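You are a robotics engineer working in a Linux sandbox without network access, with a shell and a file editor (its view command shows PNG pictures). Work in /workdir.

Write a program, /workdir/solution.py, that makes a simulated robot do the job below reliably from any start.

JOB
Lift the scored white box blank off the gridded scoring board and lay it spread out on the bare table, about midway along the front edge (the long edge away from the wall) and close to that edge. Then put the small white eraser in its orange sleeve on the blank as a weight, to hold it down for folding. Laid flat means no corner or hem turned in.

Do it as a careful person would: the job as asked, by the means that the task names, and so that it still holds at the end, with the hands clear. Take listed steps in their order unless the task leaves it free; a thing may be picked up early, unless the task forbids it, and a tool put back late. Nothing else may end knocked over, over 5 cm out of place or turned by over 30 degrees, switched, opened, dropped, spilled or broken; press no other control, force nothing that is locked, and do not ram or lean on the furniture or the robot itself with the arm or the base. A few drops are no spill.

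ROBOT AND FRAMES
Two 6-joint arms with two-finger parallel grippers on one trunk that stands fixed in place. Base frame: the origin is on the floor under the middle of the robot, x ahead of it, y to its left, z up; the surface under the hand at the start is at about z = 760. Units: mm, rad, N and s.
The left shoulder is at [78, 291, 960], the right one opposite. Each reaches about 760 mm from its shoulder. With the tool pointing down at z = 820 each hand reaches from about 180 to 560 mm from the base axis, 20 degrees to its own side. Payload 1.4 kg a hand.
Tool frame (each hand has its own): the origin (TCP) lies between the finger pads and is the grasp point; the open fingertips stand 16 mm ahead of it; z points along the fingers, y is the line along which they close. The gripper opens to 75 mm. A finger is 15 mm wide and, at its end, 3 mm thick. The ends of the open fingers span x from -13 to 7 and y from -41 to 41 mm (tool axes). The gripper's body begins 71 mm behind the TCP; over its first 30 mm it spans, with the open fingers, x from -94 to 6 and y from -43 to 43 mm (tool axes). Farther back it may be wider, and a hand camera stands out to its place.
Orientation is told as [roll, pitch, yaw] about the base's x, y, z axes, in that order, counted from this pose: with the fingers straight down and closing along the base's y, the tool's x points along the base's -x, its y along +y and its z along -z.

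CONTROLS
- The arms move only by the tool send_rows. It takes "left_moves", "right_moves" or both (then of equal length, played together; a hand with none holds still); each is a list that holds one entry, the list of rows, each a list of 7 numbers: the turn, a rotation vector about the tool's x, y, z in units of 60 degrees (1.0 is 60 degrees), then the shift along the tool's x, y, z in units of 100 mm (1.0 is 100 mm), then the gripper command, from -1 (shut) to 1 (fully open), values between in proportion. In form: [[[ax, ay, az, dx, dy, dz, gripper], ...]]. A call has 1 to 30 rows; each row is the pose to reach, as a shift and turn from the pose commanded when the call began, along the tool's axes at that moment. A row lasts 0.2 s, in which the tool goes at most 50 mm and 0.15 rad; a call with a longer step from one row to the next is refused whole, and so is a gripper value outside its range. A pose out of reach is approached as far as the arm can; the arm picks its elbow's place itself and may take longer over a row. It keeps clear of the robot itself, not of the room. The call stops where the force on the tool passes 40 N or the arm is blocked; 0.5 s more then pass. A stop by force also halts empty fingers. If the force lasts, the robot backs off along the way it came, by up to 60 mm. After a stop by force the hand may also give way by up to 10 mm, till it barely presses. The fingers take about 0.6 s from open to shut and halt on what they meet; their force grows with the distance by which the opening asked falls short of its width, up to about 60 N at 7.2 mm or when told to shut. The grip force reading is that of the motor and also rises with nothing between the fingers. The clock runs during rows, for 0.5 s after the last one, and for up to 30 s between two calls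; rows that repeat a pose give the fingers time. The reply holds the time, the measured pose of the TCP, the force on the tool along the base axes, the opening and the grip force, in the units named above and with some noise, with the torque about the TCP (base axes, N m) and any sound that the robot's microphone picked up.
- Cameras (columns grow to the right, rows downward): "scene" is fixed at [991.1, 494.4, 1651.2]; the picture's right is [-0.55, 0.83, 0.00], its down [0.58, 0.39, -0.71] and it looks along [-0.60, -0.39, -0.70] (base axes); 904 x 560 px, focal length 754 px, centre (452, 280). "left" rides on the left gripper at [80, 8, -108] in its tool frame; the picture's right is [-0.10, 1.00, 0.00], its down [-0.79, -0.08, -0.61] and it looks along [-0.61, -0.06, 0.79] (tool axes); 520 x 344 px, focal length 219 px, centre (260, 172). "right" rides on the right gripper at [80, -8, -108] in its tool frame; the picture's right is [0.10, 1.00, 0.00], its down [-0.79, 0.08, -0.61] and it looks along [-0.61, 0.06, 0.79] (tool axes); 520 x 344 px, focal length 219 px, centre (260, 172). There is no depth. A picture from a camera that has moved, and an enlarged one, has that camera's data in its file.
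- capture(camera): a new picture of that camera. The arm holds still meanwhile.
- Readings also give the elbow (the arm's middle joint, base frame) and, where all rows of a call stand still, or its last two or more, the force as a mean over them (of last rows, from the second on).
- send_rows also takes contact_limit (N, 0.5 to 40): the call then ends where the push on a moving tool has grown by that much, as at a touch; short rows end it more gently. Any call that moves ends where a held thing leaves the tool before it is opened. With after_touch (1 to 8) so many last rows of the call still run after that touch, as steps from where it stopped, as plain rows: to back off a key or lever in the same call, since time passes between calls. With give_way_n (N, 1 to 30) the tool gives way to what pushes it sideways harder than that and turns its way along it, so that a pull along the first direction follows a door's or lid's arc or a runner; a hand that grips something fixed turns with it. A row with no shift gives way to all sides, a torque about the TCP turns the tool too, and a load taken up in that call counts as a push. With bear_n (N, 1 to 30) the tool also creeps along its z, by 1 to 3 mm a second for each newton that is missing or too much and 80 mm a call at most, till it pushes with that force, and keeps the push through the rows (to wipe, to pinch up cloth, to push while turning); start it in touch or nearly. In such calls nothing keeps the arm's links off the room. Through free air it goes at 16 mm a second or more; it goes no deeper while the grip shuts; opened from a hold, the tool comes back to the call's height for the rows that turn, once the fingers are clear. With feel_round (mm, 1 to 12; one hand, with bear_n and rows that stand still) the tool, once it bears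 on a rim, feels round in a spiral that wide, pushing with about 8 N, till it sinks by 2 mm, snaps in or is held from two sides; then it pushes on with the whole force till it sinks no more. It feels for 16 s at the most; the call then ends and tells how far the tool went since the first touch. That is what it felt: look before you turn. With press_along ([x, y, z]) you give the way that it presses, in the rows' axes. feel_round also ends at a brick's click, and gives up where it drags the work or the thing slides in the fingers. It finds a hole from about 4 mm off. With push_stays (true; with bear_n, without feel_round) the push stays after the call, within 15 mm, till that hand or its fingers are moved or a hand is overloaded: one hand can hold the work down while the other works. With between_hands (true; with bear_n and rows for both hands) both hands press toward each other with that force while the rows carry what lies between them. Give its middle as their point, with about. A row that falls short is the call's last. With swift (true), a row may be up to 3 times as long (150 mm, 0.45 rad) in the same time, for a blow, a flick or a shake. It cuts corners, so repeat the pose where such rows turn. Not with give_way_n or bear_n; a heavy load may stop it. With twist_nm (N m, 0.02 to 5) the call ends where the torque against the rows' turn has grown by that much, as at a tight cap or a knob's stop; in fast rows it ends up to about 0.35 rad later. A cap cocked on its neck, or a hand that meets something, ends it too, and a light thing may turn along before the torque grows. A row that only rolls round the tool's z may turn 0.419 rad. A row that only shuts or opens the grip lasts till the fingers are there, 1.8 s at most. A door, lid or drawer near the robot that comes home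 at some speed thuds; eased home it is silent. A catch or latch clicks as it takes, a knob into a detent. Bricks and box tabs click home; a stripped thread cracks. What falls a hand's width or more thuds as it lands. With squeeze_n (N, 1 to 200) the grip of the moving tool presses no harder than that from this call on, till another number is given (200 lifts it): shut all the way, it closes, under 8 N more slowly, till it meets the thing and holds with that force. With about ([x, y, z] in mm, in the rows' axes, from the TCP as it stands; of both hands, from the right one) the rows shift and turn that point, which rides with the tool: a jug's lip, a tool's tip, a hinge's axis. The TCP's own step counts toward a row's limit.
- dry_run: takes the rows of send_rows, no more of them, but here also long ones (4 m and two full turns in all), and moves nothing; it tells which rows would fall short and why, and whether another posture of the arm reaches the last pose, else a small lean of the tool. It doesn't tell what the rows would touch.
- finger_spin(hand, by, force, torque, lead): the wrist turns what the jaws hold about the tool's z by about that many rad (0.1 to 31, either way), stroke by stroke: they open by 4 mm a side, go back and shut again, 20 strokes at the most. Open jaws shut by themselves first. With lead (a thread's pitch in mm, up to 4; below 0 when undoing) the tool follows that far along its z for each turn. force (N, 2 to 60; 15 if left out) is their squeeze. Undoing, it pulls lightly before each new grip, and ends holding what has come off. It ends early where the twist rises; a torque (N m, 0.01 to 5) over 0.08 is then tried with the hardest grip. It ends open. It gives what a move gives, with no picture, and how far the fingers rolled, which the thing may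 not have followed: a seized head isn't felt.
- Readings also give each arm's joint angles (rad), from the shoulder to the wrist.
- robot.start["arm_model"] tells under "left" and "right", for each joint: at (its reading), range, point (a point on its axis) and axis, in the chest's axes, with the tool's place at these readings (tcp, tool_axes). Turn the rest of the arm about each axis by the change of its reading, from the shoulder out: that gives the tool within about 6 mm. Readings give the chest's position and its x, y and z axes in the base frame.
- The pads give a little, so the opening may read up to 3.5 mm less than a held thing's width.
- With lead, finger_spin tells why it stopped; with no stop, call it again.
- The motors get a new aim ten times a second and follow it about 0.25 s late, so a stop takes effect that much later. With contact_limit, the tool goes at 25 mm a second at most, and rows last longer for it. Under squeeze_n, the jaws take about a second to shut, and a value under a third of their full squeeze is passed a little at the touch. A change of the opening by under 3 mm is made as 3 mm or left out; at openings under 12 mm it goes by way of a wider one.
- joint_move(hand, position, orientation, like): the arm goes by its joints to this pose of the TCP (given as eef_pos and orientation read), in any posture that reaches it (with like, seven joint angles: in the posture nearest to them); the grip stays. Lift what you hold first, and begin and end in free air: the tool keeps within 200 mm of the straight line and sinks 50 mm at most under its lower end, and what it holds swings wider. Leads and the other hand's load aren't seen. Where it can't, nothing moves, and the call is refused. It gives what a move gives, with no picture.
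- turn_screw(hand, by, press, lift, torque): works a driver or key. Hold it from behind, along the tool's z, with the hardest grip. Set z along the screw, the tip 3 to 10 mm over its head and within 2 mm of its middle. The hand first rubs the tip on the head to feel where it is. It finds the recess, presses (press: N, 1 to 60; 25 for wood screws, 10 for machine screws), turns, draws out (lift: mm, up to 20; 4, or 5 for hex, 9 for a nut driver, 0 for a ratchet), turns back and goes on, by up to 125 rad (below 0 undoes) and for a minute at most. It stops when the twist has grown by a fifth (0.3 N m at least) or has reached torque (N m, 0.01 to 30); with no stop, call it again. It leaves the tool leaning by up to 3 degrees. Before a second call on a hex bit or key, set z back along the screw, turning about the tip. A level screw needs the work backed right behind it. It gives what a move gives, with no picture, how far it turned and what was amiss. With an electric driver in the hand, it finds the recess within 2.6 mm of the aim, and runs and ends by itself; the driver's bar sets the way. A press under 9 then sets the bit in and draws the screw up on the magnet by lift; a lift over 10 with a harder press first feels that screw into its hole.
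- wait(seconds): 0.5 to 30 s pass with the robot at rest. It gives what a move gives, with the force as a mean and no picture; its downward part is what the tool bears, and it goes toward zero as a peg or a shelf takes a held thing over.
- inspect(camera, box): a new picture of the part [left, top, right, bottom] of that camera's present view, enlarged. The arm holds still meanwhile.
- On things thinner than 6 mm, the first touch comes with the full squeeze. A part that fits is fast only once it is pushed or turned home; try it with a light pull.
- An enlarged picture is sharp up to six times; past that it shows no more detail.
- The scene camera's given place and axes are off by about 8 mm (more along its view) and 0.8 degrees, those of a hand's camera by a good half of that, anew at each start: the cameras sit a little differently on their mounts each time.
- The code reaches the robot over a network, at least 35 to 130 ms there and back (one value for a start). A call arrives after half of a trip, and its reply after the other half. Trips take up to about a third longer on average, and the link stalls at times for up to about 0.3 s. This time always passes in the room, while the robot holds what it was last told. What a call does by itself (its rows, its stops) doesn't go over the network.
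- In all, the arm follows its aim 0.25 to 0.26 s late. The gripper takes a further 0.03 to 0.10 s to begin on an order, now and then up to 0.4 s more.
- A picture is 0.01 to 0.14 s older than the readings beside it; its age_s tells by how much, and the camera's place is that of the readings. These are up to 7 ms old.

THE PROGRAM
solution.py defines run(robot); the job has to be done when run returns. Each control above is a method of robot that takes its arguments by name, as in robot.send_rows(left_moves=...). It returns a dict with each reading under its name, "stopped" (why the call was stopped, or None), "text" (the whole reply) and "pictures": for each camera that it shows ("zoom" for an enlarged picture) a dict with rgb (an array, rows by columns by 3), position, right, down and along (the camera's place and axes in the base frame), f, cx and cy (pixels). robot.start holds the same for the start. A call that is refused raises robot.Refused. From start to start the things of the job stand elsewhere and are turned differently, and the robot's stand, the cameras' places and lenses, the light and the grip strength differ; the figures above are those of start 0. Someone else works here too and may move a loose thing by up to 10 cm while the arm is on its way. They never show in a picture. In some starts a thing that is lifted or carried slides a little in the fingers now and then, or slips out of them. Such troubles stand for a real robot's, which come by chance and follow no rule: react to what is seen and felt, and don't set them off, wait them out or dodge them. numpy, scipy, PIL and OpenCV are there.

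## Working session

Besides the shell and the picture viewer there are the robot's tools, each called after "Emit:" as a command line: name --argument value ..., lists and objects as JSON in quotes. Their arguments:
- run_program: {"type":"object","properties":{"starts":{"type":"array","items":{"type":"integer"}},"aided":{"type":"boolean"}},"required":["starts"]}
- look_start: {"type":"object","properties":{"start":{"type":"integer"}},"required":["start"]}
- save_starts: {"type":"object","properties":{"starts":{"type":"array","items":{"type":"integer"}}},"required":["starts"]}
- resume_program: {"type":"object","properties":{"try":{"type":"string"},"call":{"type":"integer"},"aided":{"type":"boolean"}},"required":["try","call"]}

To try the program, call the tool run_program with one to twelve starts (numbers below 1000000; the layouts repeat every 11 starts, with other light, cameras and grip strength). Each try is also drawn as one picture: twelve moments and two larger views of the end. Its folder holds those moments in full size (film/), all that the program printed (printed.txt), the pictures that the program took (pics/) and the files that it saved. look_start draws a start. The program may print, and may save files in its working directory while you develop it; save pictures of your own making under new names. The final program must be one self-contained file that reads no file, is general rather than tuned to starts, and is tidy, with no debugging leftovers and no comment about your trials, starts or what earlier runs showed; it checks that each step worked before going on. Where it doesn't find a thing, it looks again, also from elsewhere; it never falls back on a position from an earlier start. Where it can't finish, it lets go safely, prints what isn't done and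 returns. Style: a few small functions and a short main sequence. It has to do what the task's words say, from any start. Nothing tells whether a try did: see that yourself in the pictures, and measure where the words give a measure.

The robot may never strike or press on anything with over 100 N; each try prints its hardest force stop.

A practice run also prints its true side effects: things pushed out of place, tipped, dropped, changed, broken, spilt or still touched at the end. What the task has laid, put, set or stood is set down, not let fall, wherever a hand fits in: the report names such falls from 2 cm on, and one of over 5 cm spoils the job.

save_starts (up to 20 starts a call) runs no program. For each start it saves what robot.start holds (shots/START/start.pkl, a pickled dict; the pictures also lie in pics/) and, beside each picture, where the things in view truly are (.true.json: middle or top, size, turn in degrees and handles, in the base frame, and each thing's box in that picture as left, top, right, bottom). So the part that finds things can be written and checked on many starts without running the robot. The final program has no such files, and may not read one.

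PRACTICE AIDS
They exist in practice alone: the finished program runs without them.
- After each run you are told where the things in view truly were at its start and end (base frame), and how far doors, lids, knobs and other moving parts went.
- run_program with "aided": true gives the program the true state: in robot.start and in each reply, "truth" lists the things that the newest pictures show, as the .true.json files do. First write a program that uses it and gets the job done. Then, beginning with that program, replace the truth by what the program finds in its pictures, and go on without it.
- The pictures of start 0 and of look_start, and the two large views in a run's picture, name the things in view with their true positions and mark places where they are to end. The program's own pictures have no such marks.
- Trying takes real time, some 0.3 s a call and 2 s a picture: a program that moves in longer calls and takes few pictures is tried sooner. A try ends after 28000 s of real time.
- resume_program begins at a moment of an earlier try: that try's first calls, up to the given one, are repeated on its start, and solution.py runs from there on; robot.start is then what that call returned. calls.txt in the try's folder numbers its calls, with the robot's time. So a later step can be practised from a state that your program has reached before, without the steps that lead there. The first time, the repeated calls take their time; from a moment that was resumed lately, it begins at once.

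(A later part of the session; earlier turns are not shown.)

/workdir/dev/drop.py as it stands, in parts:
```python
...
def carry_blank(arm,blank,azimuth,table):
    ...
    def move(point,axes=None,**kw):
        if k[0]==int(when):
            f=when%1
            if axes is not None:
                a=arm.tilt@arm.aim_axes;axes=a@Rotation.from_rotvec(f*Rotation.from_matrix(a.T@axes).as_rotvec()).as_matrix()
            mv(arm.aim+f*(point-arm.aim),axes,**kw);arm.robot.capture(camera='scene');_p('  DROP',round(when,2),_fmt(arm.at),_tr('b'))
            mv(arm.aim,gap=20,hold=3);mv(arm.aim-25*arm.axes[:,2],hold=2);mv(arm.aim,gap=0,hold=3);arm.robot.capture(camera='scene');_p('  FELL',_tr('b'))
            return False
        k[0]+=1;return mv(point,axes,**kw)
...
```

Emit:
run_program --starts '[40,39,41,42,43]' --aided true

```text
start 40: the program ran to its end; ended at 156 s after 127 calls; force stops 0; side effects: none; picture: runs/015_start40/film.png
truly, at the start (base frame, mm): white box blank middle [670.0, 32.0, 779.0], its own corners [[550.0, 64.0, 779.0], [580.0, -52.0, 779.0], [789.0, 0.0, 779.0], [760.0, 117.0, 779.0]], 100% lying open; table front strip top [305.0, 0.0, 760.0], turned -90.0 degrees; eraser middle [630.0, 246.0, 766.0], turned -32.0 degrees; swing-out ruler middle [519.0, -162.0, 773.0], turned to 0.0 degrees (shut 88.0, open 0.0); orange box blank middle [565.0, 385.0, 760.0], its own corners [[460.0, 451.0, 761.0], [454.0, 330.0, 761.0], [670.0, 319.0, 761.0], [676.0, 439.0, 761.0]], 100% lying open; clear guide rail middle [667.0, 148.0, 813.0], turned to 91.0 degrees (shut 0.0, open 92.0); grid sheet middle [598.0, 1.0, 760.0], its own corners [[458.0, 217.0, 760.0], [458.0, -215.0, 760.0], [738.0, -215.0, 760.0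], [738.0, 217.0, 760.0]], 100% lying open; scored card base middle [560.0, 545.0, 760.0], its own corners [[450.0, 611.0, 761.0], [455.0, 471.0, 761.0], [670.0, 479.0, 761.0], [666.0, 618.0, 761.0]], 100% lying open; scoring board middle [666.0, 33.0, 774.0], turned -90.0 degrees
truly, at the end (base frame, mm): white box blank middle [283.0, -24.0, 760.0], its own corners [[219.0, -130.0, 760.0], [339.0, -134.0, 760.0], [347.0, 82.0, 760.0], [226.0, 86.0, 760.0]], 100% lying open; table front strip top [305.0, 0.0, 760.0], turned -90.0 degrees; eraser middle [278.0, -35.0, 766.0], turned -90.0 degrees; pulpboard coaster middle [485.0, -440.0, 761.0], turned -88.0 degrees; note card middle [482.0, -585.0, 760.0], its own corners [[447.0, -520.0, 760.0], [440.0, -647.0, 760.0], [517.0, -651.0, 760.0], [523.0, -524.0, 760.0]], 100% lying open; orange box blank middle [565.0, 385.0, 760.0], its own corners [[460.0, 451.0, 761.0], [454.0, 330.0, 761.0], [670.0, 319.0, 761.0], [676.0, 439.0, 761.0]], 100% lying open; rubber stamp middle [572.0, -455.0, 773.0], turned -81.0 degrees; rubber stamp middle [557.0, -538.0, 773.0], turned -111.0 degrees; scored card base middle [560.0, 545.0, 760.0], its own corners [[450.0, 611.0, 761.0], [455.0, 471.0, 761.0], [670.0, 479.0, 761.0], [666.0, 618.0, 761.0]], 100% lying open; swing-out ruler middle [519.0, -162.0, 773.0], turned to -0.0 degrees (shut 88.0, open 0.0); paper offcut middle [605.0, -321.0, 760.0], its own corners [[541.0, -316.0, 760.0], [579.0, -380.0, 760.0], [669.0, -326.0, 760.0], [631.0, -262.0, 760.0]], 100% lying open; folded scrap paper middle [613.0, -312.0, 763.0], its own corners [[554.0, -289.0, 760.0], [606.0, -375.0, 760.0], [606.0, -374.0, 761.0], [555.0, -289.0, 761.0]], 51% lying open; folded paper slip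 middle [617.0, -301.0, 769.0], its own corners [[574.0, -282.0, 762.0], [609.0, -348.0, 762.0], [611.0, -347.0, 763.0], [576.0, -281.0, 763.0]], 52% lying open; bone folder middle [350.0, 742.0, 763.0], turned -90.0 degrees; rubber stamp middle [578.0, -635.0, 773.0], turned -62.0 degrees; orange ink pad lid middle [658.0, -480.0, 776.0], turned to -0.0 degrees (shut 0.0, open 150.0)
truly, parts that move: swing-out ruler turns from 88 (shut) to 0 (open) degrees: 0 at the start, 0 to 0 on the way, -0 at the end; clear guide rail turns from 0 (shut) to 92 (open) degrees: 91 at the start, 91 to 91 on the way, 91 at the end; scoring slider slides from 0 (shut) to 305 (open) mm: 0 at the start, 0 to 0 on the way, 0 at the end; scoring button slides from 0 (shut) to 2 (open) mm: -0 at the start, -0 to -0 on the way, -0 at the end; orange ink pad lid turns from 0 (shut) to 150 (open) degrees: -0 at the start, -0 to -0 on the way, -0 at the end; punch lever turns from 0 (shut) to 8 (open) degrees: -0 at the start, -0 to -0 on the way, -0 at the end; punch ram slides from 0 (shut) to 11 (open) mm: -0 at the start, -0 to -0 on the way, -0 at the end
Done: the blank lies at the front edge with the eraser on it.

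start 39: the program ran to its end; ended at 154 s after 131 calls; force stops 0; side effects: none; picture: runs/015_start39/film.png
truly, at the start (base frame, mm): white box blank middle [670.0, 82.0, 779.0], its own corners [[550.0, 114.0, 779.0], [580.0, -2.0, 779.0], [789.0, 50.0, 779.0], [760.0, 167.0, 779.0]], 100% lying open; table front strip top [305.0, 50.0, 760.0], turned -90.0 degrees; eraser middle [445.0, 313.0, 766.0], turned 37.0 degrees; swing-out ruler middle [519.0, -112.0, 773.0], turned to 0.0 degrees (shut 88.0, open 0.0); grid sheet middle [598.0, 51.0, 760.0], its own corners [[458.0, 267.0, 760.0], [458.0, -165.0, 760.0], [738.0, -165.0, 760.0], [738.0, 267.0, 760.0]], 100% lying open; orange box blank middle [565.0, 435.0, 760.0], its own corners [[460.0, 501.0, 761.0], [454.0, 380.0, 761.0], [670.0, 369.0, 761.0], [676.0, 489.0, 761.0]], 100% lying open; clear guide rail middle [667.0, 198.0, 813.0], turned to 91.0 degrees (shut 0.0, open 92.0)
truly, at the end (base frame, mm): white box blank middle [298.0, 45.0, 760.0], its own corners [[223.0, -53.0, 760.0], [343.0, -70.0, 760.0], [372.0, 144.0, 760.0], [253.0, 161.0, 760.0]], 100% lying open; table front strip top [305.0, 50.0, 760.0], turned -90.0 degrees; eraser middle [296.0, 48.0, 766.0], turned -89.0 degrees; pulpboard coaster middle [485.0, -390.0, 761.0], turned -88.0 degrees; note card middle [482.0, -535.0, 760.0], its own corners [[447.0, -470.0, 760.0], [441.0, -597.0, 760.0], [517.0, -601.0, 760.0], [523.0, -474.0, 760.0]], 100% lying open; rubber stamp middle [557.0, -488.0, 773.0], turned -111.0 degrees; rubber stamp middle [572.0, -405.0, 773.0], turned -81.0 degrees; orange box blank middle [565.0, 435.0, 760.0], its own corners [[460.0, 501.0, 761.0], [454.0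, 380.0, 761.0], [670.0, 369.0, 761.0], [676.0, 489.0, 761.0]], 100% lying open; scored card base middle [560.0, 595.0, 760.0], its own corners [[450.0, 661.0, 761.0], [455.0, 521.0, 761.0], [670.0, 529.0, 761.0], [666.0, 668.0, 761.0]], 100% lying open; paper offcut middle [605.0, -271.0, 760.0], its own corners [[541.0, -266.0, 760.0], [579.0, -330.0, 760.0], [669.0, -276.0, 760.0], [631.0, -212.0, 760.0]], 100% lying open; wooden plaque middle [482.0, -685.0, 763.0], turned -87.0 degrees; folded scrap paper middle [613.0, -262.0, 763.0], its own corners [[554.0, -239.0, 760.0], [606.0, -325.0, 760.0], [606.0, -324.0, 761.0], [555.0, -239.0, 761.0]], 51% lying open; folded paper slip middle [617.0, -251.0, 769.0], its own corners [[574.0, -232.0, 762.0], [609.0, -298.0, 762.0], [611.0, -297.0, 763.0], [576.0, -231.0, 763.0]], 52% lying open; orange ink pad lid middle [658.0, -430.0, 776.0], turned to -0.0 degrees (shut 0.0, open 150.0); swing-out ruler middle [519.0, -112.0, 773.0], turned to -0.0 degrees (shut 88.0, open 0.0); cleaning cloth middle [302.0, -756.0, 762.0], its own corners [[217.0, -694.0, 761.0], [246.0, -840.0, 763.0], [387.0, -816.0, 767.0], [364.0, -671.0, 762.0]], 100% lying open
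truly, parts that move: swing-out ruler turns from 88 (shut) to 0 (open) degrees: 0 at the start, 0 to 0 on the way, -0 at the end; clear guide rail turns from 0 (shut) to 92 (open) degrees: 91 at the start, 91 to 91 on the way, 91 at the end; scoring slider slides from 0 (shut) to 305 (open) mm: 0 at the start, 0 to 0 on the way, 0 at the end; scoring button slides from 0 (shut) to 2 (open) mm: -0 at the start, -0 to -0 on the way, -0 at the end; punch lever turns from 0 (shut) to 8 (open) degrees: -0 at the start, -0 to -0 on the way, -0 at the end; orange ink pad lid turns from 0 (shut) to 150 (open) degrees: -0 at the start, -0 to -0 on the way, -0 at the end
Done: the blank lies at the front edge with the eraser on it.

start 41: the program ran to its end; ended at 149 s after 127 calls; force stops 0; side effects: none; picture: runs/015_start41/film.png
truly, at the start (base frame, mm): white box blank middle [720.0, 82.0, 779.0], its own corners [[600.0, 114.0, 779.0], [630.0, -2.0, 779.0], [839.0, 50.0, 779.0], [810.0, 167.0, 779.0]], 100% lying open; table front strip top [355.0, 50.0, 760.0], turned -90.0 degrees; eraser middle [557.0, 342.0, 766.0], turned 169.0 degrees; swing-out ruler middle [569.0, -112.0, 773.0], turned to 0.0 degrees (shut 88.0, open 0.0); grid sheet middle [648.0, 51.0, 760.0], its own corners [[508.0, 267.0, 760.0], [508.0, -165.0, 760.0], [788.0, -165.0, 760.0], [788.0, 267.0, 760.0]], 100% lying open
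truly, at the end (base frame, mm): white box blank middle [351.0, 52.0, 760.0], its own corners [[270.0, -41.0, 760.0], [388.0, -66.0, 760.0], [432.0, 146.0, 760.0], [313.0, 170.0, 760.0]], 100% lying open; table front strip top [355.0, 50.0, 760.0], turned -90.0 degrees; eraser middle [347.0, 52.0, 766.0], turned 92.0 degrees; pulpboard coaster middle [535.0, -390.0, 761.0], turned -88.0 degrees; note card middle [532.0, -535.0, 760.0], its own corners [[497.0, -470.0, 760.0], [491.0, -597.0, 760.0], [567.0, -601.0, 760.0], [573.0, -474.0, 760.0]], 100% lying open; rubber stamp middle [607.0, -488.0, 773.0], turned -111.0 degrees; rubber stamp middle [622.0, -405.0, 773.0], turned -81.0 degrees; orange box blank middle [615.0, 435.0, 760.0], its own corners [[510.0, 501.0, 761.0], [504.0, 380.0, 761.0], [720.0, 369.0, 761.0], [726.0, 489.0, 761.0]], 100% lying open; cleaning cloth middle [352.0, -756.0, 762.0], its own corners [[267.0, -694.0, 761.0], [296.0, -840.0, 763.0], [437.0, -816.0, 767.0], [414.0, -671.0, 762.0]], 100% lying open; scored card base middle [610.0, 595.0, 760.0], its own corners [[500.0, 661.0, 761.0], [505.0, 521.0, 761.0], [720.0, 529.0, 761.0], [716.0, 668.0, 761.0]], 100% lying open; wooden plaque middle [532.0, -685.0, 763.0], turned -87.0 degrees; rubber stamp middle [628.0, -585.0, 773.0], turned -62.0 degrees; paper offcut middle [655.0, -271.0, 760.0], its own corners [[591.0, -266.0, 760.0], [629.0, -330.0, 760.0], [719.0, -276.0, 760.0], [681.0, -212.0, 760.0]], 100% lying open; swing-out ruler middle [569.0, -112.0, 773.0], turned to -0.0 degrees (shut 88.0, open 0.0); folded scrap paper middle [663.0, -262.0, 763.0], its own corners [[604.0, -239.0, 760.0], [656.0, -325.0, 760.0], [656.0, -324.0, 761.0], [605.0, -239.0, 761.0]], 51%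 lying open; folded paper slip middle [667.0, -251.0, 769.0], its own corners [[624.0, -232.0, 762.0], [659.0, -298.0, 762.0], [661.0, -297.0, 763.0], [626.0, -231.0, 763.0]], 52% lying open
truly, parts that move: swing-out ruler turns from 88 (shut) to 0 (open) degrees: 0 at the start, 0 to 0 on the way, -0 at the end; clear guide rail turns from 0 (shut) to 92 (open) degrees: 91 at the start, 91 to 91 on the way, 91 at the end; scoring slider slides from 0 (shut) to 305 (open) mm: 0 at the start, 0 to 0 on the way, 0 at the end; scoring button slides from 0 (shut) to 2 (open) mm: -0 at the start, -0 to -0 on the way, -0 at the end; punch lever turns from 0 (shut) to 8 (open) degrees: -0 at the start, -0 to -0 on the way, -0 at the end
Done: the blank lies at the front edge with the eraser on it.

start 42: the program ran to its end; ended at 147 s after 129 calls; force stops 0; side effects: none; picture: runs/015_start42/film.png
truly, at the start (base frame, mm): white box blank middle [670.0, 33.0, 779.0], its own corners [[550.0, 65.0, 779.0], [580.0, -52.0, 779.0], [789.0, 1.0, 779.0], [760.0, 118.0, 779.0]], 100% lying open; table front strip top [305.0, 0.0, 760.0], turned -90.0 degrees; eraser middle [517.0, 282.0, 766.0], turned -162.0 degrees; swing-out ruler middle [519.0, -162.0, 773.0], turned to 0.0 degrees (shut 88.0, open 0.0); orange box blank middle [565.0, 385.0, 760.0], its own corners [[460.0, 451.0, 761.0], [454.0, 330.0, 761.0], [670.0, 319.0, 761.0], [676.0, 440.0, 761.0]], 100% lying open; grid sheet middle [598.0, 1.0, 760.0], its own corners [[458.0, 217.0, 760.0], [458.0, -215.0, 760.0], [738.0, -215.0, 760.0], [738.0, 217.0, 760.0]], 100% lying open; clear guide rail middle [667.0, 149.0, 813.0], turned to 91.0 degrees (shut 0.0, open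 92.0); scored card base middle [560.0, 545.0, 760.0], its own corners [[450.0, 611.0, 761.0], [455.0, 471.0, 761.0], [670.0, 479.0, 761.0], [665.0, 619.0, 761.0]], 100% lying open; scoring board middle [666.0, 33.0, 774.0], turned -90.0 degrees
truly, at the end (base frame, mm): white box blank middle [288.0, -11.0, 760.0], its own corners [[214.0, -110.0, 760.0], [334.0, -126.0, 760.0], [362.0, 89.0, 760.0], [242.0, 104.0, 760.0]], 100% lying open; table front strip top [305.0, 0.0, 760.0], turned -90.0 degrees; eraser middle [295.0, -4.0, 766.0], turned 89.0 degrees; pulpboard coaster middle [485.0, -440.0, 761.0], turned -88.0 degrees; note card middle [482.0, -585.0, 760.0], its own corners [[447.0, -520.0, 760.0], [441.0, -646.0, 760.0], [517.0, -650.0, 760.0], [523.0, -524.0, 760.0]], 100% lying open; orange box blank middle [565.0, 385.0, 760.0], its own corners [[460.0, 451.0, 761.0], [454.0, 330.0, 761.0], [670.0, 319.0, 761.0], [676.0, 440.0, 761.0]], 100% lying open; rubber stamp middle [572.0, -455.0, 773.0], turned -81.0 degrees; rubber stamp middle [557.0, -538.0, 773.0], turned -111.0 degrees; scored card base middle [560.0, 545.0, 760.0], its own corners [[450.0, 611.0, 761.0], [455.0, 471.0, 761.0], [670.0, 479.0, 761.0], [665.0, 619.0, 761.0]], 100% lying open; paper offcut middle [605.0, -321.0, 760.0], its own corners [[541.0, -316.0, 760.0], [579.0, -380.0, 760.0], [669.0, -326.0, 760.0], [631.0, -262.0, 760.0]], 100% lying open; swing-out ruler middle [519.0, -162.0, 773.0], turned to -0.0 degrees (shut 88.0, open 0.0); folded scrap paper middle [614.0, -312.0, 763.0], its own corners [[554.0, -289.0, 760.0], [606.0, -375.0, 760.0], [606.0, -374.0, 761.0], [555.0, -289.0, 761.0]], 51% lying open; folded paper slip middle [617.0, -301.0, 769.0], its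 own corners [[574.0, -281.0, 762.0], [609.0, -348.0, 762.0], [611.0, -347.0, 763.0], [576.0, -281.0, 763.0]], 52% lying open; bone folder middle [350.0, 742.0, 763.0], turned -90.0 degrees; rubber stamp middle [578.0, -635.0, 773.0], turned -62.0 degrees; orange ink pad lid middle [658.0, -480.0, 776.0], turned to -0.0 degrees (shut 0.0, open 150.0)
truly, parts that move: swing-out ruler turns from 88 (shut) to 0 (open) degrees: 0 at the start, 0 to 0 on the way, -0 at the end; clear guide rail turns from 0 (shut) to 92 (open) degrees: 91 at the start, 91 to 91 on the way, 91 at the end; scoring slider slides from 0 (shut) to 305 (open) mm: 0 at the start, 0 to 0 on the way, 0 at the end; scoring button slides from 0 (shut) to 2 (open) mm: -0 at the start, -0 to -0 on the way, -0 at the end; orange ink pad lid turns from 0 (shut) to 150 (open) degrees: -0 at the start, -0 to -0 on the way, -0 at the end; punch ram slides from 0 (shut) to 11 (open) mm: -0 at the start, -0 to -0 on the way, -0 at the end; punch lever turns from 0 (shut) to 8 (open) degrees: -0 at the start, -0 to -0 on the way, -0 at the end
Done: the blank lies at the front edge with the eraser on it.

start 43: the program ran to its end; ended at 148 s after 128 calls; force stops 0; side effects: none; picture: runs/015_start43/film.png
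truly, at the start (base frame, mm): white box blank middle [670.0, 32.0, 779.0], its own corners [[550.0, 64.0, 779.0], [580.0, -52.0, 779.0], [789.0, 0.0, 779.0], [760.0, 117.0, 779.0]], 100% lying open; table front strip top [305.0, 0.0, 760.0], turned -90.0 degrees; eraser middle [505.0, 262.0, 766.0], turned -21.0 degrees; swing-out ruler middle [519.0, -162.0, 773.0], turned to 0.0 degrees (shut 88.0, open 0.0); orange box blank middle [565.0, 385.0, 760.0], its own corners [[460.0, 451.0, 761.0], [454.0, 330.0, 761.0], [670.0, 319.0, 761.0], [676.0, 439.0, 761.0]], 100% lying open; clear guide rail middle [667.0, 148.0, 813.0], turned to 91.0 degrees (shut 0.0, open 92.0); grid sheet middle [598.0, 1.0, 760.0], its own corners [[458.0, 217.0, 760.0], [458.0, -215.0, 760.0], [738.0, -215.0, 760.0], [738.0, 217.0, 760.0]], 100% lying open; scoring board middle [666.0, 33.0, 774.0], turned -90.0 degrees; folded paper slip middle [617.0, -301.0, 769.0], its own corners [[574.0, -282.0, 762.0], [609.0, -348.0, 762.0], [611.0, -347.0, 763.0], [576.0, -281.0, 763.0]], 52% lying open; paper offcut middle [605.0, -321.0, 760.0], its own corners [[541.0, -316.0, 760.0], [579.0, -380.0, 760.0], [669.0, -326.0, 760.0], [631.0, -262.0, 760.0]], 100% lying open; folded scrap paper middle [613.0, -312.0, 763.0], its own corners [[554.0, -289.0, 760.0], [606.0, -375.0, 760.0], [606.0, -374.0, 761.0], [555.0, -289.0, 761.0]], 51% lying open; scored card base middle [560.0, 545.0, 760.0], its own corners [[450.0, 611.0, 761.0], [455.0, 471.0, 761.0], [670.0, 479.0, 761.0], [666.0, 618.0, 761.0]], 100% lying open; pulpboard coaster middle [485.0, -440.0, 761.0], turned -88.0 degrees
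truly, at the end (base frame, mm): white box blank middle [292.0, 10.0, 760.0], its own corners [[216.0, -88.0, 760.0], [336.0, -106.0, 760.0], [368.0, 108.0, 760.0], [248.0, 126.0, 760.0]], 100% lying open; table front strip top [305.0, 0.0, 760.0], turned -90.0 degrees; eraser middle [297.0, 14.0, 766.0], turned -92.0 degrees; pulpboard coaster middle [485.0, -440.0, 761.0], turned -88.0 degrees; note card middle [482.0, -585.0, 760.0], its own corners [[447.0, -520.0, 760.0], [440.0, -647.0, 760.0], [517.0, -651.0, 760.0], [523.0, -524.0, 760.0]], 100% lying open; orange box blank middle [565.0, 385.0, 760.0], its own corners [[460.0, 451.0, 761.0], [454.0, 330.0, 761.0], [670.0, 319.0, 761.0], [676.0, 439.0, 761.0]], 100% lying open; rubber stamp middle [572.0, -455.0, 773.0], turned -81.0 degrees; rubber stamp middle [557.0, -538.0, 773.0], turned -111.0 degrees; paper offcut middle [605.0, -321.0, 760.0], its own corners [[541.0, -316.0, 760.0], [579.0, -380.0, 760.0], [669.0, -326.0, 760.0], [631.0, -262.0, 760.0]], 100% lying open; swing-out ruler middle [519.0, -162.0, 773.0], turned to -0.0 degrees (shut 88.0, open 0.0); folded scrap paper middle [613.0, -312.0, 763.0], its own corners [[554.0, -289.0, 760.0], [606.0, -375.0, 760.0], [606.0, -374.0, 761.0], [555.0, -289.0, 761.0]], 51% lying open; folded paper slip middle [617.0, -301.0, 769.0], its own corners [[574.0, -282.0, 762.0], [609.0, -348.0, 762.0], [611.0, -347.0, 763.0], [576.0, -281.0, 763.0]], 52% lying open; rubber stamp middle [578.0, -635.0, 773.0], turned -62.0 degrees; orange ink pad lid middle [658.0, -480.0, 776.0], turned to -0.0 degrees (shut 0.0, open 150.0); orange ink pad middle [660.0, -480.0, 767.0], turned -90.0 degrees; wooden plaque middle [482.0, -735.0, 763.0], turned -87.0 degrees
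truly, parts that move: swing-out ruler turns from 88 (shut) to 0 (open) degrees: 0 at the start, 0 to 0 on the way, -0 at the end; clear guide rail turns from 0 (shut) to 92 (open) degrees: 91 at the start, 91 to 91 on the way, 91 at the end; scoring slider slides from 0 (shut) to 305 (open) mm: 0 at the start, 0 to 0 on the way, 0 at the end; scoring button slides from 0 (shut) to 2 (open) mm: -0 at the start, -0 to -0 on the way, -0 at the end; orange ink pad lid turns from 0 (shut) to 150 (open) degrees: -0 at the start, -0 to -0 on the way, -0 at the end; punch lever turns from 0 (shut) to 8 (open) degrees: -0 at the start, -0 to -0 on the way, -0 at the end; punch ram slides from 0 (shut) to 11 (open) mm: -0 at the start, -0 to -0 on the way, -0 at the end
Done: the blank lies at the front edge with the eraser on it.
```

```bash
cd /workdir/dev; cp main.py main_v4.py; grep -h -e TEXT -e STOP -e None ../runs/015_*/log.txt | grep -v carry_blank | cut -c1-150; sed -i 's/a=arm.tilt@arm.aim_axes;/a=arm.aim_axes;/' drop.py; cat main.py debug.py drop.py > ../solution.py
```

```text
(no output)
```

Emit:
run_program --starts '[23,26,28,44,46]' --aided true

```text
start 23: the program ran to its end; ended at 146 s after 112 calls; force stops 0; side effects: none; picture: runs/016_start23/film.png
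truly, at the start (base frame, mm): white box blank middle [720.0, 32.0, 779.0], its own corners [[600.0, 64.0, 779.0], [630.0, -52.0, 779.0], [839.0, 0.0, 779.0], [810.0, 117.0, 779.0]], 100% lying open; table front strip top [355.0, 0.0, 760.0], turned -90.0 degrees; eraser middle [500.0, 288.0, 766.0], turned -35.0 degrees; swing-out ruler middle [569.0, -162.0, 773.0], turned to 0.0 degrees (shut 88.0, open 0.0); grid sheet middle [648.0, 1.0, 760.0], its own corners [[508.0, 217.0, 760.0], [508.0, -215.0, 760.0], [788.0, -215.0, 760.0], [788.0, 217.0, 760.0]], 100% lying open; folded paper slip middle [667.0, -301.0, 769.0], its own corners [[624.0, -282.0, 762.0], [659.0, -348.0, 762.0], [661.0, -347.0, 763.0], [626.0, -281.0, 763.0]], 52% lying open
truly, at the end (base frame, mm): white box blank middle [328.0, -1.0, 760.0], its own corners [[258.0, -103.0, 760.0], [379.0, -114.0, 760.0], [397.0, 101.0, 760.0], [277.0, 112.0, 760.0]], 100% lying open; table front strip top [355.0, 0.0, 760.0], turned -90.0 degrees; eraser middle [500.0, 288.0, 766.0], turned -35.0 degrees; pulpboard coaster middle [535.0, -440.0, 761.0], turned -88.0 degrees; note card middle [532.0, -585.0, 760.0], its own corners [[497.0, -520.0, 760.0], [490.0, -647.0, 760.0], [567.0, -651.0, 760.0], [573.0, -524.0, 760.0]], 100% lying open; rubber stamp middle [622.0, -455.0, 773.0], turned -81.0 degrees; orange box blank middle [615.0, 385.0, 760.0], its own corners [[510.0, 451.0, 761.0], [504.0, 330.0, 761.0], [720.0, 319.0, 761.0], [726.0, 439.0, 761.0]], 100% lying open; rubber stamp middle [607.0, -538.0, 773.0], turned -111.0 degrees; scored card base middle [610.0, 545.0, 760.0], its own corners [[500.0, 611.0, 761.0], [505.0, 471.0, 761.0], [720.0, 479.0, 761.0], [716.0, 618.0,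 761.0]], 100% lying open; swing-out ruler middle [569.0, -163.0, 773.0], turned to -0.0 degrees (shut 88.0, open 0.0); paper offcut middle [655.0, -321.0, 760.0], its own corners [[591.0, -316.0, 760.0], [629.0, -380.0, 760.0], [719.0, -326.0, 760.0], [681.0, -262.0, 760.0]], 100% lying open; bone folder middle [400.0, 741.0, 763.0], turned -90.0 degrees; folded scrap paper middle [663.0, -312.0, 763.0], its own corners [[604.0, -289.0, 760.0], [656.0, -375.0, 760.0], [656.0, -374.0, 761.0], [605.0, -289.0, 761.0]], 51% lying open; folded paper slip middle [667.0, -301.0, 769.0], its own corners [[624.0, -282.0, 762.0], [659.0, -348.0, 762.0], [661.0, -347.0, 763.0], [626.0, -281.0, 763.0]], 52% lying open
truly, parts that move: swing-out ruler turns from 88 (shut) to 0 (open) degrees: 0 at the start, 0 to 0 on the way, -0 at the end; clear guide rail turns from 0 (shut) to 92 (open) degrees: 91 at the start, 90.6 to 91 on the way, 90.6 at the end; scoring slider slides from 0 (shut) to 305 (open) mm: 0 at the start, 0 to 0.3 on the way, 0.3 at the end; scoring button slides from 0 (shut) to 2 (open) mm: -0 at the start, -0 to -0 on the way, -0 at the end
Done: the blank lies at the front edge with the eraser on it.

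start 26: the program ran to its end; ended at 167 s after 135 calls; force stops 0; side effects: none; picture: runs/016_start26/film.png
truly, at the start (base frame, mm): white box blank middle [670.0, 33.0, 779.0], its own corners [[550.0, 65.0, 779.0], [580.0, -52.0, 779.0], [789.0, 1.0, 779.0], [760.0, 118.0, 779.0]], 100% lying open; table front strip top [305.0, 0.0, 760.0], turned -90.0 degrees; eraser middle [522.0, 287.0, 766.0], turned -174.0 degrees; swing-out ruler middle [519.0, -162.0, 773.0], turned to 0.0 degrees (shut 88.0, open 0.0); grid sheet middle [598.0, 1.0, 760.0], its own corners [[458.0, 217.0, 760.0], [458.0, -215.0, 760.0], [738.0, -215.0, 760.0], [738.0, 217.0, 760.0]], 100% lying open; clear guide rail middle [667.0, 149.0, 813.0], turned to 91.0 degrees (shut 0.0, open 92.0); orange box blank middle [565.0, 385.0, 760.0], its own corners [[460.0, 451.0, 761.0], [454.0, 330.0, 761.0], [670.0, 319.0, 761.0], [676.0, 440.0, 761.0]], 100% lying open; scoring board middle [666.0, 33.0, 774.0], turned -90.0 degrees
truly, at the end (base frame, mm): white box blank middle [291.0, -5.0, 760.0], its own corners [[214.0, -102.0, 760.0], [333.0, -121.0, 760.0], [368.0, 92.0, 760.0], [248.0, 111.0, 760.0]], 100% lying open; table front strip top [305.0, 0.0, 760.0], turned -90.0 degrees; eraser middle [522.0, 287.0, 766.0], turned -174.0 degrees; pulpboard coaster middle [485.0, -440.0, 761.0], turned -88.0 degrees; note card middle [482.0, -585.0, 760.0], its own corners [[447.0, -520.0, 760.0], [441.0, -646.0, 760.0], [517.0, -650.0, 760.0], [523.0, -524.0, 760.0]], 100% lying open; rubber stamp middle [572.0, -455.0, 773.0], turned -81.0 degrees; orange box blank middle [565.0, 385.0, 760.0], its own corners [[460.0, 451.0, 761.0], [454.0,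 330.0, 761.0], [670.0, 319.0, 761.0], [676.0, 440.0, 761.0]], 100% lying open; rubber stamp middle [557.0, -538.0, 773.0], turned -111.0 degrees; scored card base middle [560.0, 545.0, 760.0], its own corners [[450.0, 611.0, 761.0], [455.0, 471.0, 761.0], [670.0, 479.0, 761.0], [665.0, 619.0, 761.0]], 100% lying open; paper offcut middle [605.0, -321.0, 760.0], its own corners [[541.0, -316.0, 760.0], [579.0, -380.0, 760.0], [669.0, -326.0, 760.0], [631.0, -262.0, 760.0]], 100% lying open; swing-out ruler middle [519.0, -162.0, 773.0], turned to -0.0 degrees (shut 88.0, open 0.0); folded scrap paper middle [614.0, -312.0, 763.0], its own corners [[554.0, -289.0, 760.0], [606.0, -375.0, 760.0], [606.0, -374.0, 761.0], [555.0, -289.0, 761.0]], 51% lying open; folded paper slip middle [617.0, -301.0, 769.0], its own corners [[574.0, -281.0, 762.0], [609.0, -348.0, 762.0], [611.0, -347.0, 763.0], [576.0, -281.0, 763.0]], 52% lying open; rubber stamp middle [578.0, -635.0, 773.0], turned -62.0 degrees; bone folder middle [350.0, 742.0, 763.0], turned -90.0 degrees; orange ink pad lid middle [658.0, -480.0, 776.0], turned to -0.0 degrees (shut 0.0, open 150.0)
truly, parts that move: swing-out ruler turns from 88 (shut) to 0 (open) degrees: 0 at the start, 0 to 0 on the way, -0 at the end; clear guide rail turns from 0 (shut) to 92 (open) degrees: 91 at the start, 91 to 91 on the way, 91 at the end; scoring slider slides from 0 (shut) to 305 (open) mm: 0 at the start, 0 to 0 on the way, 0 at the end; scoring button slides from 0 (shut) to 2 (open) mm: -0 at the start, -0 to -0 on the way, -0 at the end; orange ink pad lid turns from 0 (shut) to 150 (open) degrees: -0 at the start, -0 to -0 on the way, -0 at the end
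Done: the blank lies at the front edge with the eraser on it.

start 28: the program ran to its end; ended at 154 s after 128 calls; force stops 0; side effects: none; picture: runs/016_start28/film.png
truly, at the start (base frame, mm): white box blank middle [670.0, 82.0, 779.0], its own corners [[550.0, 114.0, 779.0], [580.0, -2.0, 779.0], [789.0, 50.0, 779.0], [760.0, 167.0, 779.0]], 100% lying open; table front strip top [305.0, 50.0, 760.0], turned -90.0 degrees; eraser middle [445.0, 313.0, 766.0], turned 37.0 degrees; swing-out ruler middle [519.0, -112.0, 773.0], turned to 0.0 degrees (shut 88.0, open 0.0); orange box blank middle [565.0, 435.0, 760.0], its own corners [[460.0, 501.0, 761.0], [454.0, 380.0, 761.0], [670.0, 369.0, 761.0], [676.0, 489.0, 761.0]], 100% lying open; clear guide rail middle [667.0, 198.0, 813.0], turned to 91.0 degrees (shut 0.0, open 92.0); grid sheet middle [598.0, 51.0, 760.0], its own corners [[458.0, 267.0, 760.0], [458.0, -165.0, 760.0], [738.0, -165.0, 760.0], [738.0, 267.0, 760.0]], 100% lying open; scored card base middle [560.0, 595.0, 760.0], its own corners [[450.0, 661.0, 761.0], [455.0, 521.0, 761.0], [670.0, 529.0, 761.0], [666.0, 668.0, 761.0]], 100% lying open; scoring board middle [666.0, 83.0, 774.0], turned -90.0 degrees
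truly, at the end (base frame, mm): white box blank middle [290.0, 41.0, 760.0], its own corners [[210.0, -54.0, 760.0], [329.0, -76.0, 760.0], [369.0, 136.0, 760.0], [250.0, 158.0, 760.0]], 100% lying open; table front strip top [305.0, 50.0, 760.0], turned -90.0 degrees; eraser middle [445.0, 313.0, 766.0], turned 37.0 degrees; pulpboard coaster middle [485.0, -390.0, 761.0], turned -88.0 degrees; note card middle [482.0, -535.0, 760.0], its own corners [[447.0, -470.0, 760.0], [441.0, -597.0, 760.0], [517.0, -601.0, 760.0], [523.0, -474.0, 760.0]], 100% lying open; rubber stamp middle [557.0, -488.0, 773.0], turned -111.0 degrees; rubber stamp middle [572.0, -405.0, 773.0], turned -81.0 degrees; orange box blank middle [565.0, 435.0, 760.0], its own corners [[460.0, 501.0, 761.0], [454.0, 380.0, 761.0], [670.0, 369.0, 761.0], [676.0, 489.0, 761.0]], 100% lying open; rubber stamp middle [578.0, -585.0, 773.0], turned -62.0 degrees; scored card base middle [560.0, 595.0, 760.0], its own corners [[450.0, 661.0, 761.0], [455.0, 521.0, 761.0], [670.0, 529.0, 761.0], [666.0, 668.0, 761.0]], 100% lying open; paper offcut middle [605.0, -271.0, 760.0], its own corners [[541.0, -266.0, 760.0], [579.0, -330.0, 760.0], [669.0, -276.0, 760.0], [631.0, -212.0, 760.0]], 100% lying open; wooden plaque middle [482.0, -685.0, 763.0], turned -87.0 degrees; folded scrap paper middle [613.0, -262.0, 763.0], its own corners [[554.0, -239.0, 760.0], [606.0, -325.0, 760.0], [606.0, -324.0, 761.0], [555.0, -239.0, 761.0]], 51% lying open; folded paper slip middle [617.0, -251.0, 769.0], its own corners [[574.0, -232.0, 762.0], [609.0, -298.0, 762.0], [611.0, -297.0, 763.0], [576.0, -231.0, 763.0]], 52% lying open; orange ink pad lid middle [658.0, -430.0, 776.0], turned to -0.0 degrees (shut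 0.0, open 150.0); swing-out ruler middle [519.0, -112.0, 773.0], turned to -0.0 degrees (shut 88.0, open 0.0)
truly, parts that move: swing-out ruler turns from 88 (shut) to 0 (open) degrees: 0 at the start, 0 to 0 on the way, -0 at the end; clear guide rail turns from 0 (shut) to 92 (open) degrees: 91 at the start, 91 to 91 on the way, 91 at the end; scoring slider slides from 0 (shut) to 305 (open) mm: 0 at the start, 0 to 0 on the way, 0 at the end; scoring button slides from 0 (shut) to 2 (open) mm: -0 at the start, -0 to -0 on the way, -0 at the end; orange ink pad lid turns from 0 (shut) to 150 (open) degrees: -0 at the start, -0 to -0 on the way, -0 at the end
Done: the blank lies at the front edge with the eraser on it.

start 44: the program ran to its end; ended at 124 s after 99 calls; force stops 0; side effects: none; picture: runs/016_start44/film.png
truly, at the start (base frame, mm): white box blank middle [720.0, 32.0, 779.0], its own corners [[600.0, 64.0, 779.0], [630.0, -52.0, 779.0], [839.0, 0.0, 779.0], [810.0, 117.0, 779.0]], 100% lying open; table front strip top [355.0, 0.0, 760.0], turned -90.0 degrees; eraser middle [507.0, 287.0, 766.0], turned 5.0 degrees; swing-out ruler middle [569.0, -162.0, 773.0], turned to 0.0 degrees (shut 88.0, open 0.0); grid sheet middle [648.0, 1.0, 760.0], its own corners [[508.0, 217.0, 760.0], [508.0, -215.0, 760.0], [788.0, -215.0, 760.0], [788.0, 217.0, 760.0]], 100% lying open
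truly, at the end (base frame, mm): white box blank middle [327.0, 6.0, 760.0], its own corners [[268.0, -102.0, 760.0], [389.0, -101.0, 760.0], [386.0, 115.0, 760.0], [265.0, 113.0, 760.0]], 100% lying open; table front strip top [355.0, 0.0, 760.0], turned -90.0 degrees; eraser middle [507.0, 287.0, 766.0], turned 5.0 degrees; pulpboard coaster middle [535.0, -440.0, 761.0], turned -88.0 degrees; note card middle [532.0, -585.0, 760.0], its own corners [[497.0, -520.0, 760.0], [490.0, -647.0, 760.0], [567.0, -651.0, 760.0], [573.0, -524.0, 760.0]], 100% lying open; rubber stamp middle [622.0, -455.0, 773.0], turned -81.0 degrees; orange box blank middle [615.0, 385.0, 760.0], its own corners [[510.0, 451.0, 761.0], [504.0, 330.0, 761.0], [720.0, 319.0, 761.0], [726.0, 439.0, 761.0]], 100% lying open; rubber stamp middle [607.0, -538.0, 773.0], turned -111.0 degrees; scored card base middle [610.0, 545.0, 760.0], its own corners [[500.0, 611.0, 761.0], [505.0, 471.0, 761.0], [720.0, 479.0, 761.0], [716.0, 618.0, 761.0]], 100% lying open; swing-out ruler middle [569.0, -162.0, 773.0], turned to 0.0 degrees (shut 88.0, open 0.0); paper offcut middle [655.0, -321.0, 760.0], its own corners [[591.0, -316.0, 760.0], [629.0, -380.0, 760.0], [719.0, -326.0, 760.0], [681.0, -262.0, 760.0]], 100% lying open; bone folder middle [400.0, 741.0, 763.0], turned -90.0 degrees; folded scrap paper middle [663.0, -312.0, 763.0], its own corners [[604.0, -289.0, 760.0], [656.0, -375.0, 760.0], [656.0, -374.0, 761.0], [605.0, -289.0, 761.0]], 51% lying open; folded paper slip middle [667.0, -301.0, 769.0], its own corners [[624.0, -282.0, 762.0], [659.0, -348.0, 762.0], [661.0, -347.0, 763.0], [626.0, -281.0, 763.0]], 52% lying open
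truly, parts that move: swing-out ruler turns from 88 (shut) to 0 (open) degrees: 0 at the start, 0 to 0 on the way, 0 at the end; clear guide rail turns from 0 (shut) to 92 (open) degrees: 91 at the start, 91 to 91 on the way, 91 at the end; scoring slider slides from 0 (shut) to 305 (open) mm: 0 at the start, 0 to 0 on the way, 0 at the end; scoring button slides from 0 (shut) to 2 (open) mm: -0 at the start, -0 to -0 on the way, -0 at the end
Done: the blank lies at the front edge with the eraser on it.

start 46: the program ran to its end; ended at 175 s after 151 calls; force stops 0; side effects: none; picture: runs/016_start46/film.png
truly, at the start (base frame, mm): white box blank middle [620.0, 32.0, 779.0], its own corners [[500.0, 64.0, 779.0], [530.0, -52.0, 779.0], [739.0, 0.0, 779.0], [710.0, 117.0, 779.0]], 100% lying open; table front strip top [255.0, 0.0, 760.0], turned -90.0 degrees; eraser middle [385.0, 333.0, 766.0], turned 98.0 degrees; swing-out ruler middle [469.0, -162.0, 773.0], turned to 0.0 degrees (shut 88.0, open 0.0); orange box blank middle [515.0, 385.0, 760.0], its own corners [[410.0, 451.0, 761.0], [404.0, 330.0, 761.0], [620.0, 319.0, 761.0], [626.0, 439.0, 761.0]], 100% lying open; grid sheet middle [548.0, 1.0, 760.0], its own corners [[408.0, 217.0, 760.0], [408.0, -215.0, 760.0], [688.0, -215.0, 760.0], [688.0, 217.0, 760.0]], 100% lying open; clear guide rail middle [617.0, 148.0, 813.0], turned to 91.0 degrees (shut 0.0, open 92.0); scoring board middle [616.0, 33.0, 774.0], turned -90.0 degrees; scored card base middle [510.0, 545.0, 760.0], its own corners [[400.0, 611.0, 761.0], [405.0, 471.0, 761.0], [620.0, 479.0, 761.0], [616.0, 618.0, 761.0]], 100% lying open
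truly, at the end (base frame, mm): white box blank middle [249.0, -7.0, 760.0], its own corners [[169.0, -101.0, 760.0], [287.0, -125.0, 760.0], [330.0, 86.0, 760.0], [212.0, 111.0, 760.0]], 100% lying open; table front strip top [255.0, 0.0, 760.0], turned -90.0 degrees; eraser middle [385.0, 333.0, 766.0], turned 98.0 degrees; pulpboard coaster middle [435.0, -440.0, 761.0], turned -88.0 degrees; rubber stamp middle [522.0, -455.0, 773.0], turned -81.0 degrees; orange box blank middle [515.0, 385.0, 760.0], its own corners [[410.0, 451.0, 761.0], [404.0, 330.0, 761.0], [620.0, 319.0, 761.0], [626.0, 439.0, 761.0]], 100% lying open; note card middle [432.0, -585.0, 760.0], its own corners [[397.0, -520.0, 760.0], [390.0, -647.0, 760.0], [467.0, -651.0, 760.0], [473.0, -524.0, 760.0]], 100% lying open; rubber stamp middle [507.0, -538.0, 773.0], turned -111.0 degrees; scored card base middle [510.0, 545.0, 760.0], its own corners [[400.0, 611.0, 761.0], [405.0, 471.0, 761.0], [620.0, 479.0, 761.0], [616.0, 618.0, 761.0]], 100% lying open; paper offcut middle [555.0, -321.0, 760.0], its own corners [[491.0, -316.0, 760.0], [529.0, -380.0, 760.0], [619.0, -326.0, 760.0], [581.0, -262.0, 760.0]], 100% lying open; folded scrap paper middle [563.0, -312.0, 763.0], its own corners [[504.0, -289.0, 760.0], [556.0, -375.0, 760.0], [556.0, -374.0, 761.0], [505.0, -289.0, 761.0]], 51% lying open; folded paper slip middle [567.0, -301.0, 769.0], its own corners [[524.0, -282.0, 762.0], [559.0, -348.0, 762.0], [561.0, -347.0, 763.0], [526.0, -281.0, 763.0]], 52% lying open; swing-out ruler middle [469.0, -162.0, 773.0], turned to -0.0 degrees (shut 88.0, open 0.0); orange ink pad lid middle [608.0, -480.0, 776.0], turned to -0.0 degrees (shut 0.0, open 150.0); orange ink pad middle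 [610.0, -480.0, 767.0], turned -90.0 degrees; rubber stamp middle [528.0, -635.0, 773.0], turned -62.0 degrees
truly, parts that move: swing-out ruler turns from 88 (shut) to 0 (open) degrees: 0 at the start, 0 to 0 on the way, -0 at the end; clear guide rail turns from 0 (shut) to 92 (open) degrees: 91 at the start, 91 to 91 on the way, 91 at the end; black ink pad lid turns from 0 (shut) to 150 (open) degrees: -0 at the start, -0 to -0 on the way, -0 at the end; orange ink pad lid turns from 0 (shut) to 150 (open) degrees: -0 at the start, -0 to -0 on the way, -0 at the end; scoring slider slides from 0 (shut) to 305 (open) mm: 0 at the start, 0 to 0 on the way, 0 at the end; scoring button slides from 0 (shut) to 2 (open) mm: -0 at the start, -0 to -0 on the way, -0 at the end
Done: the blank lies at the front edge with the eraser on it.
```

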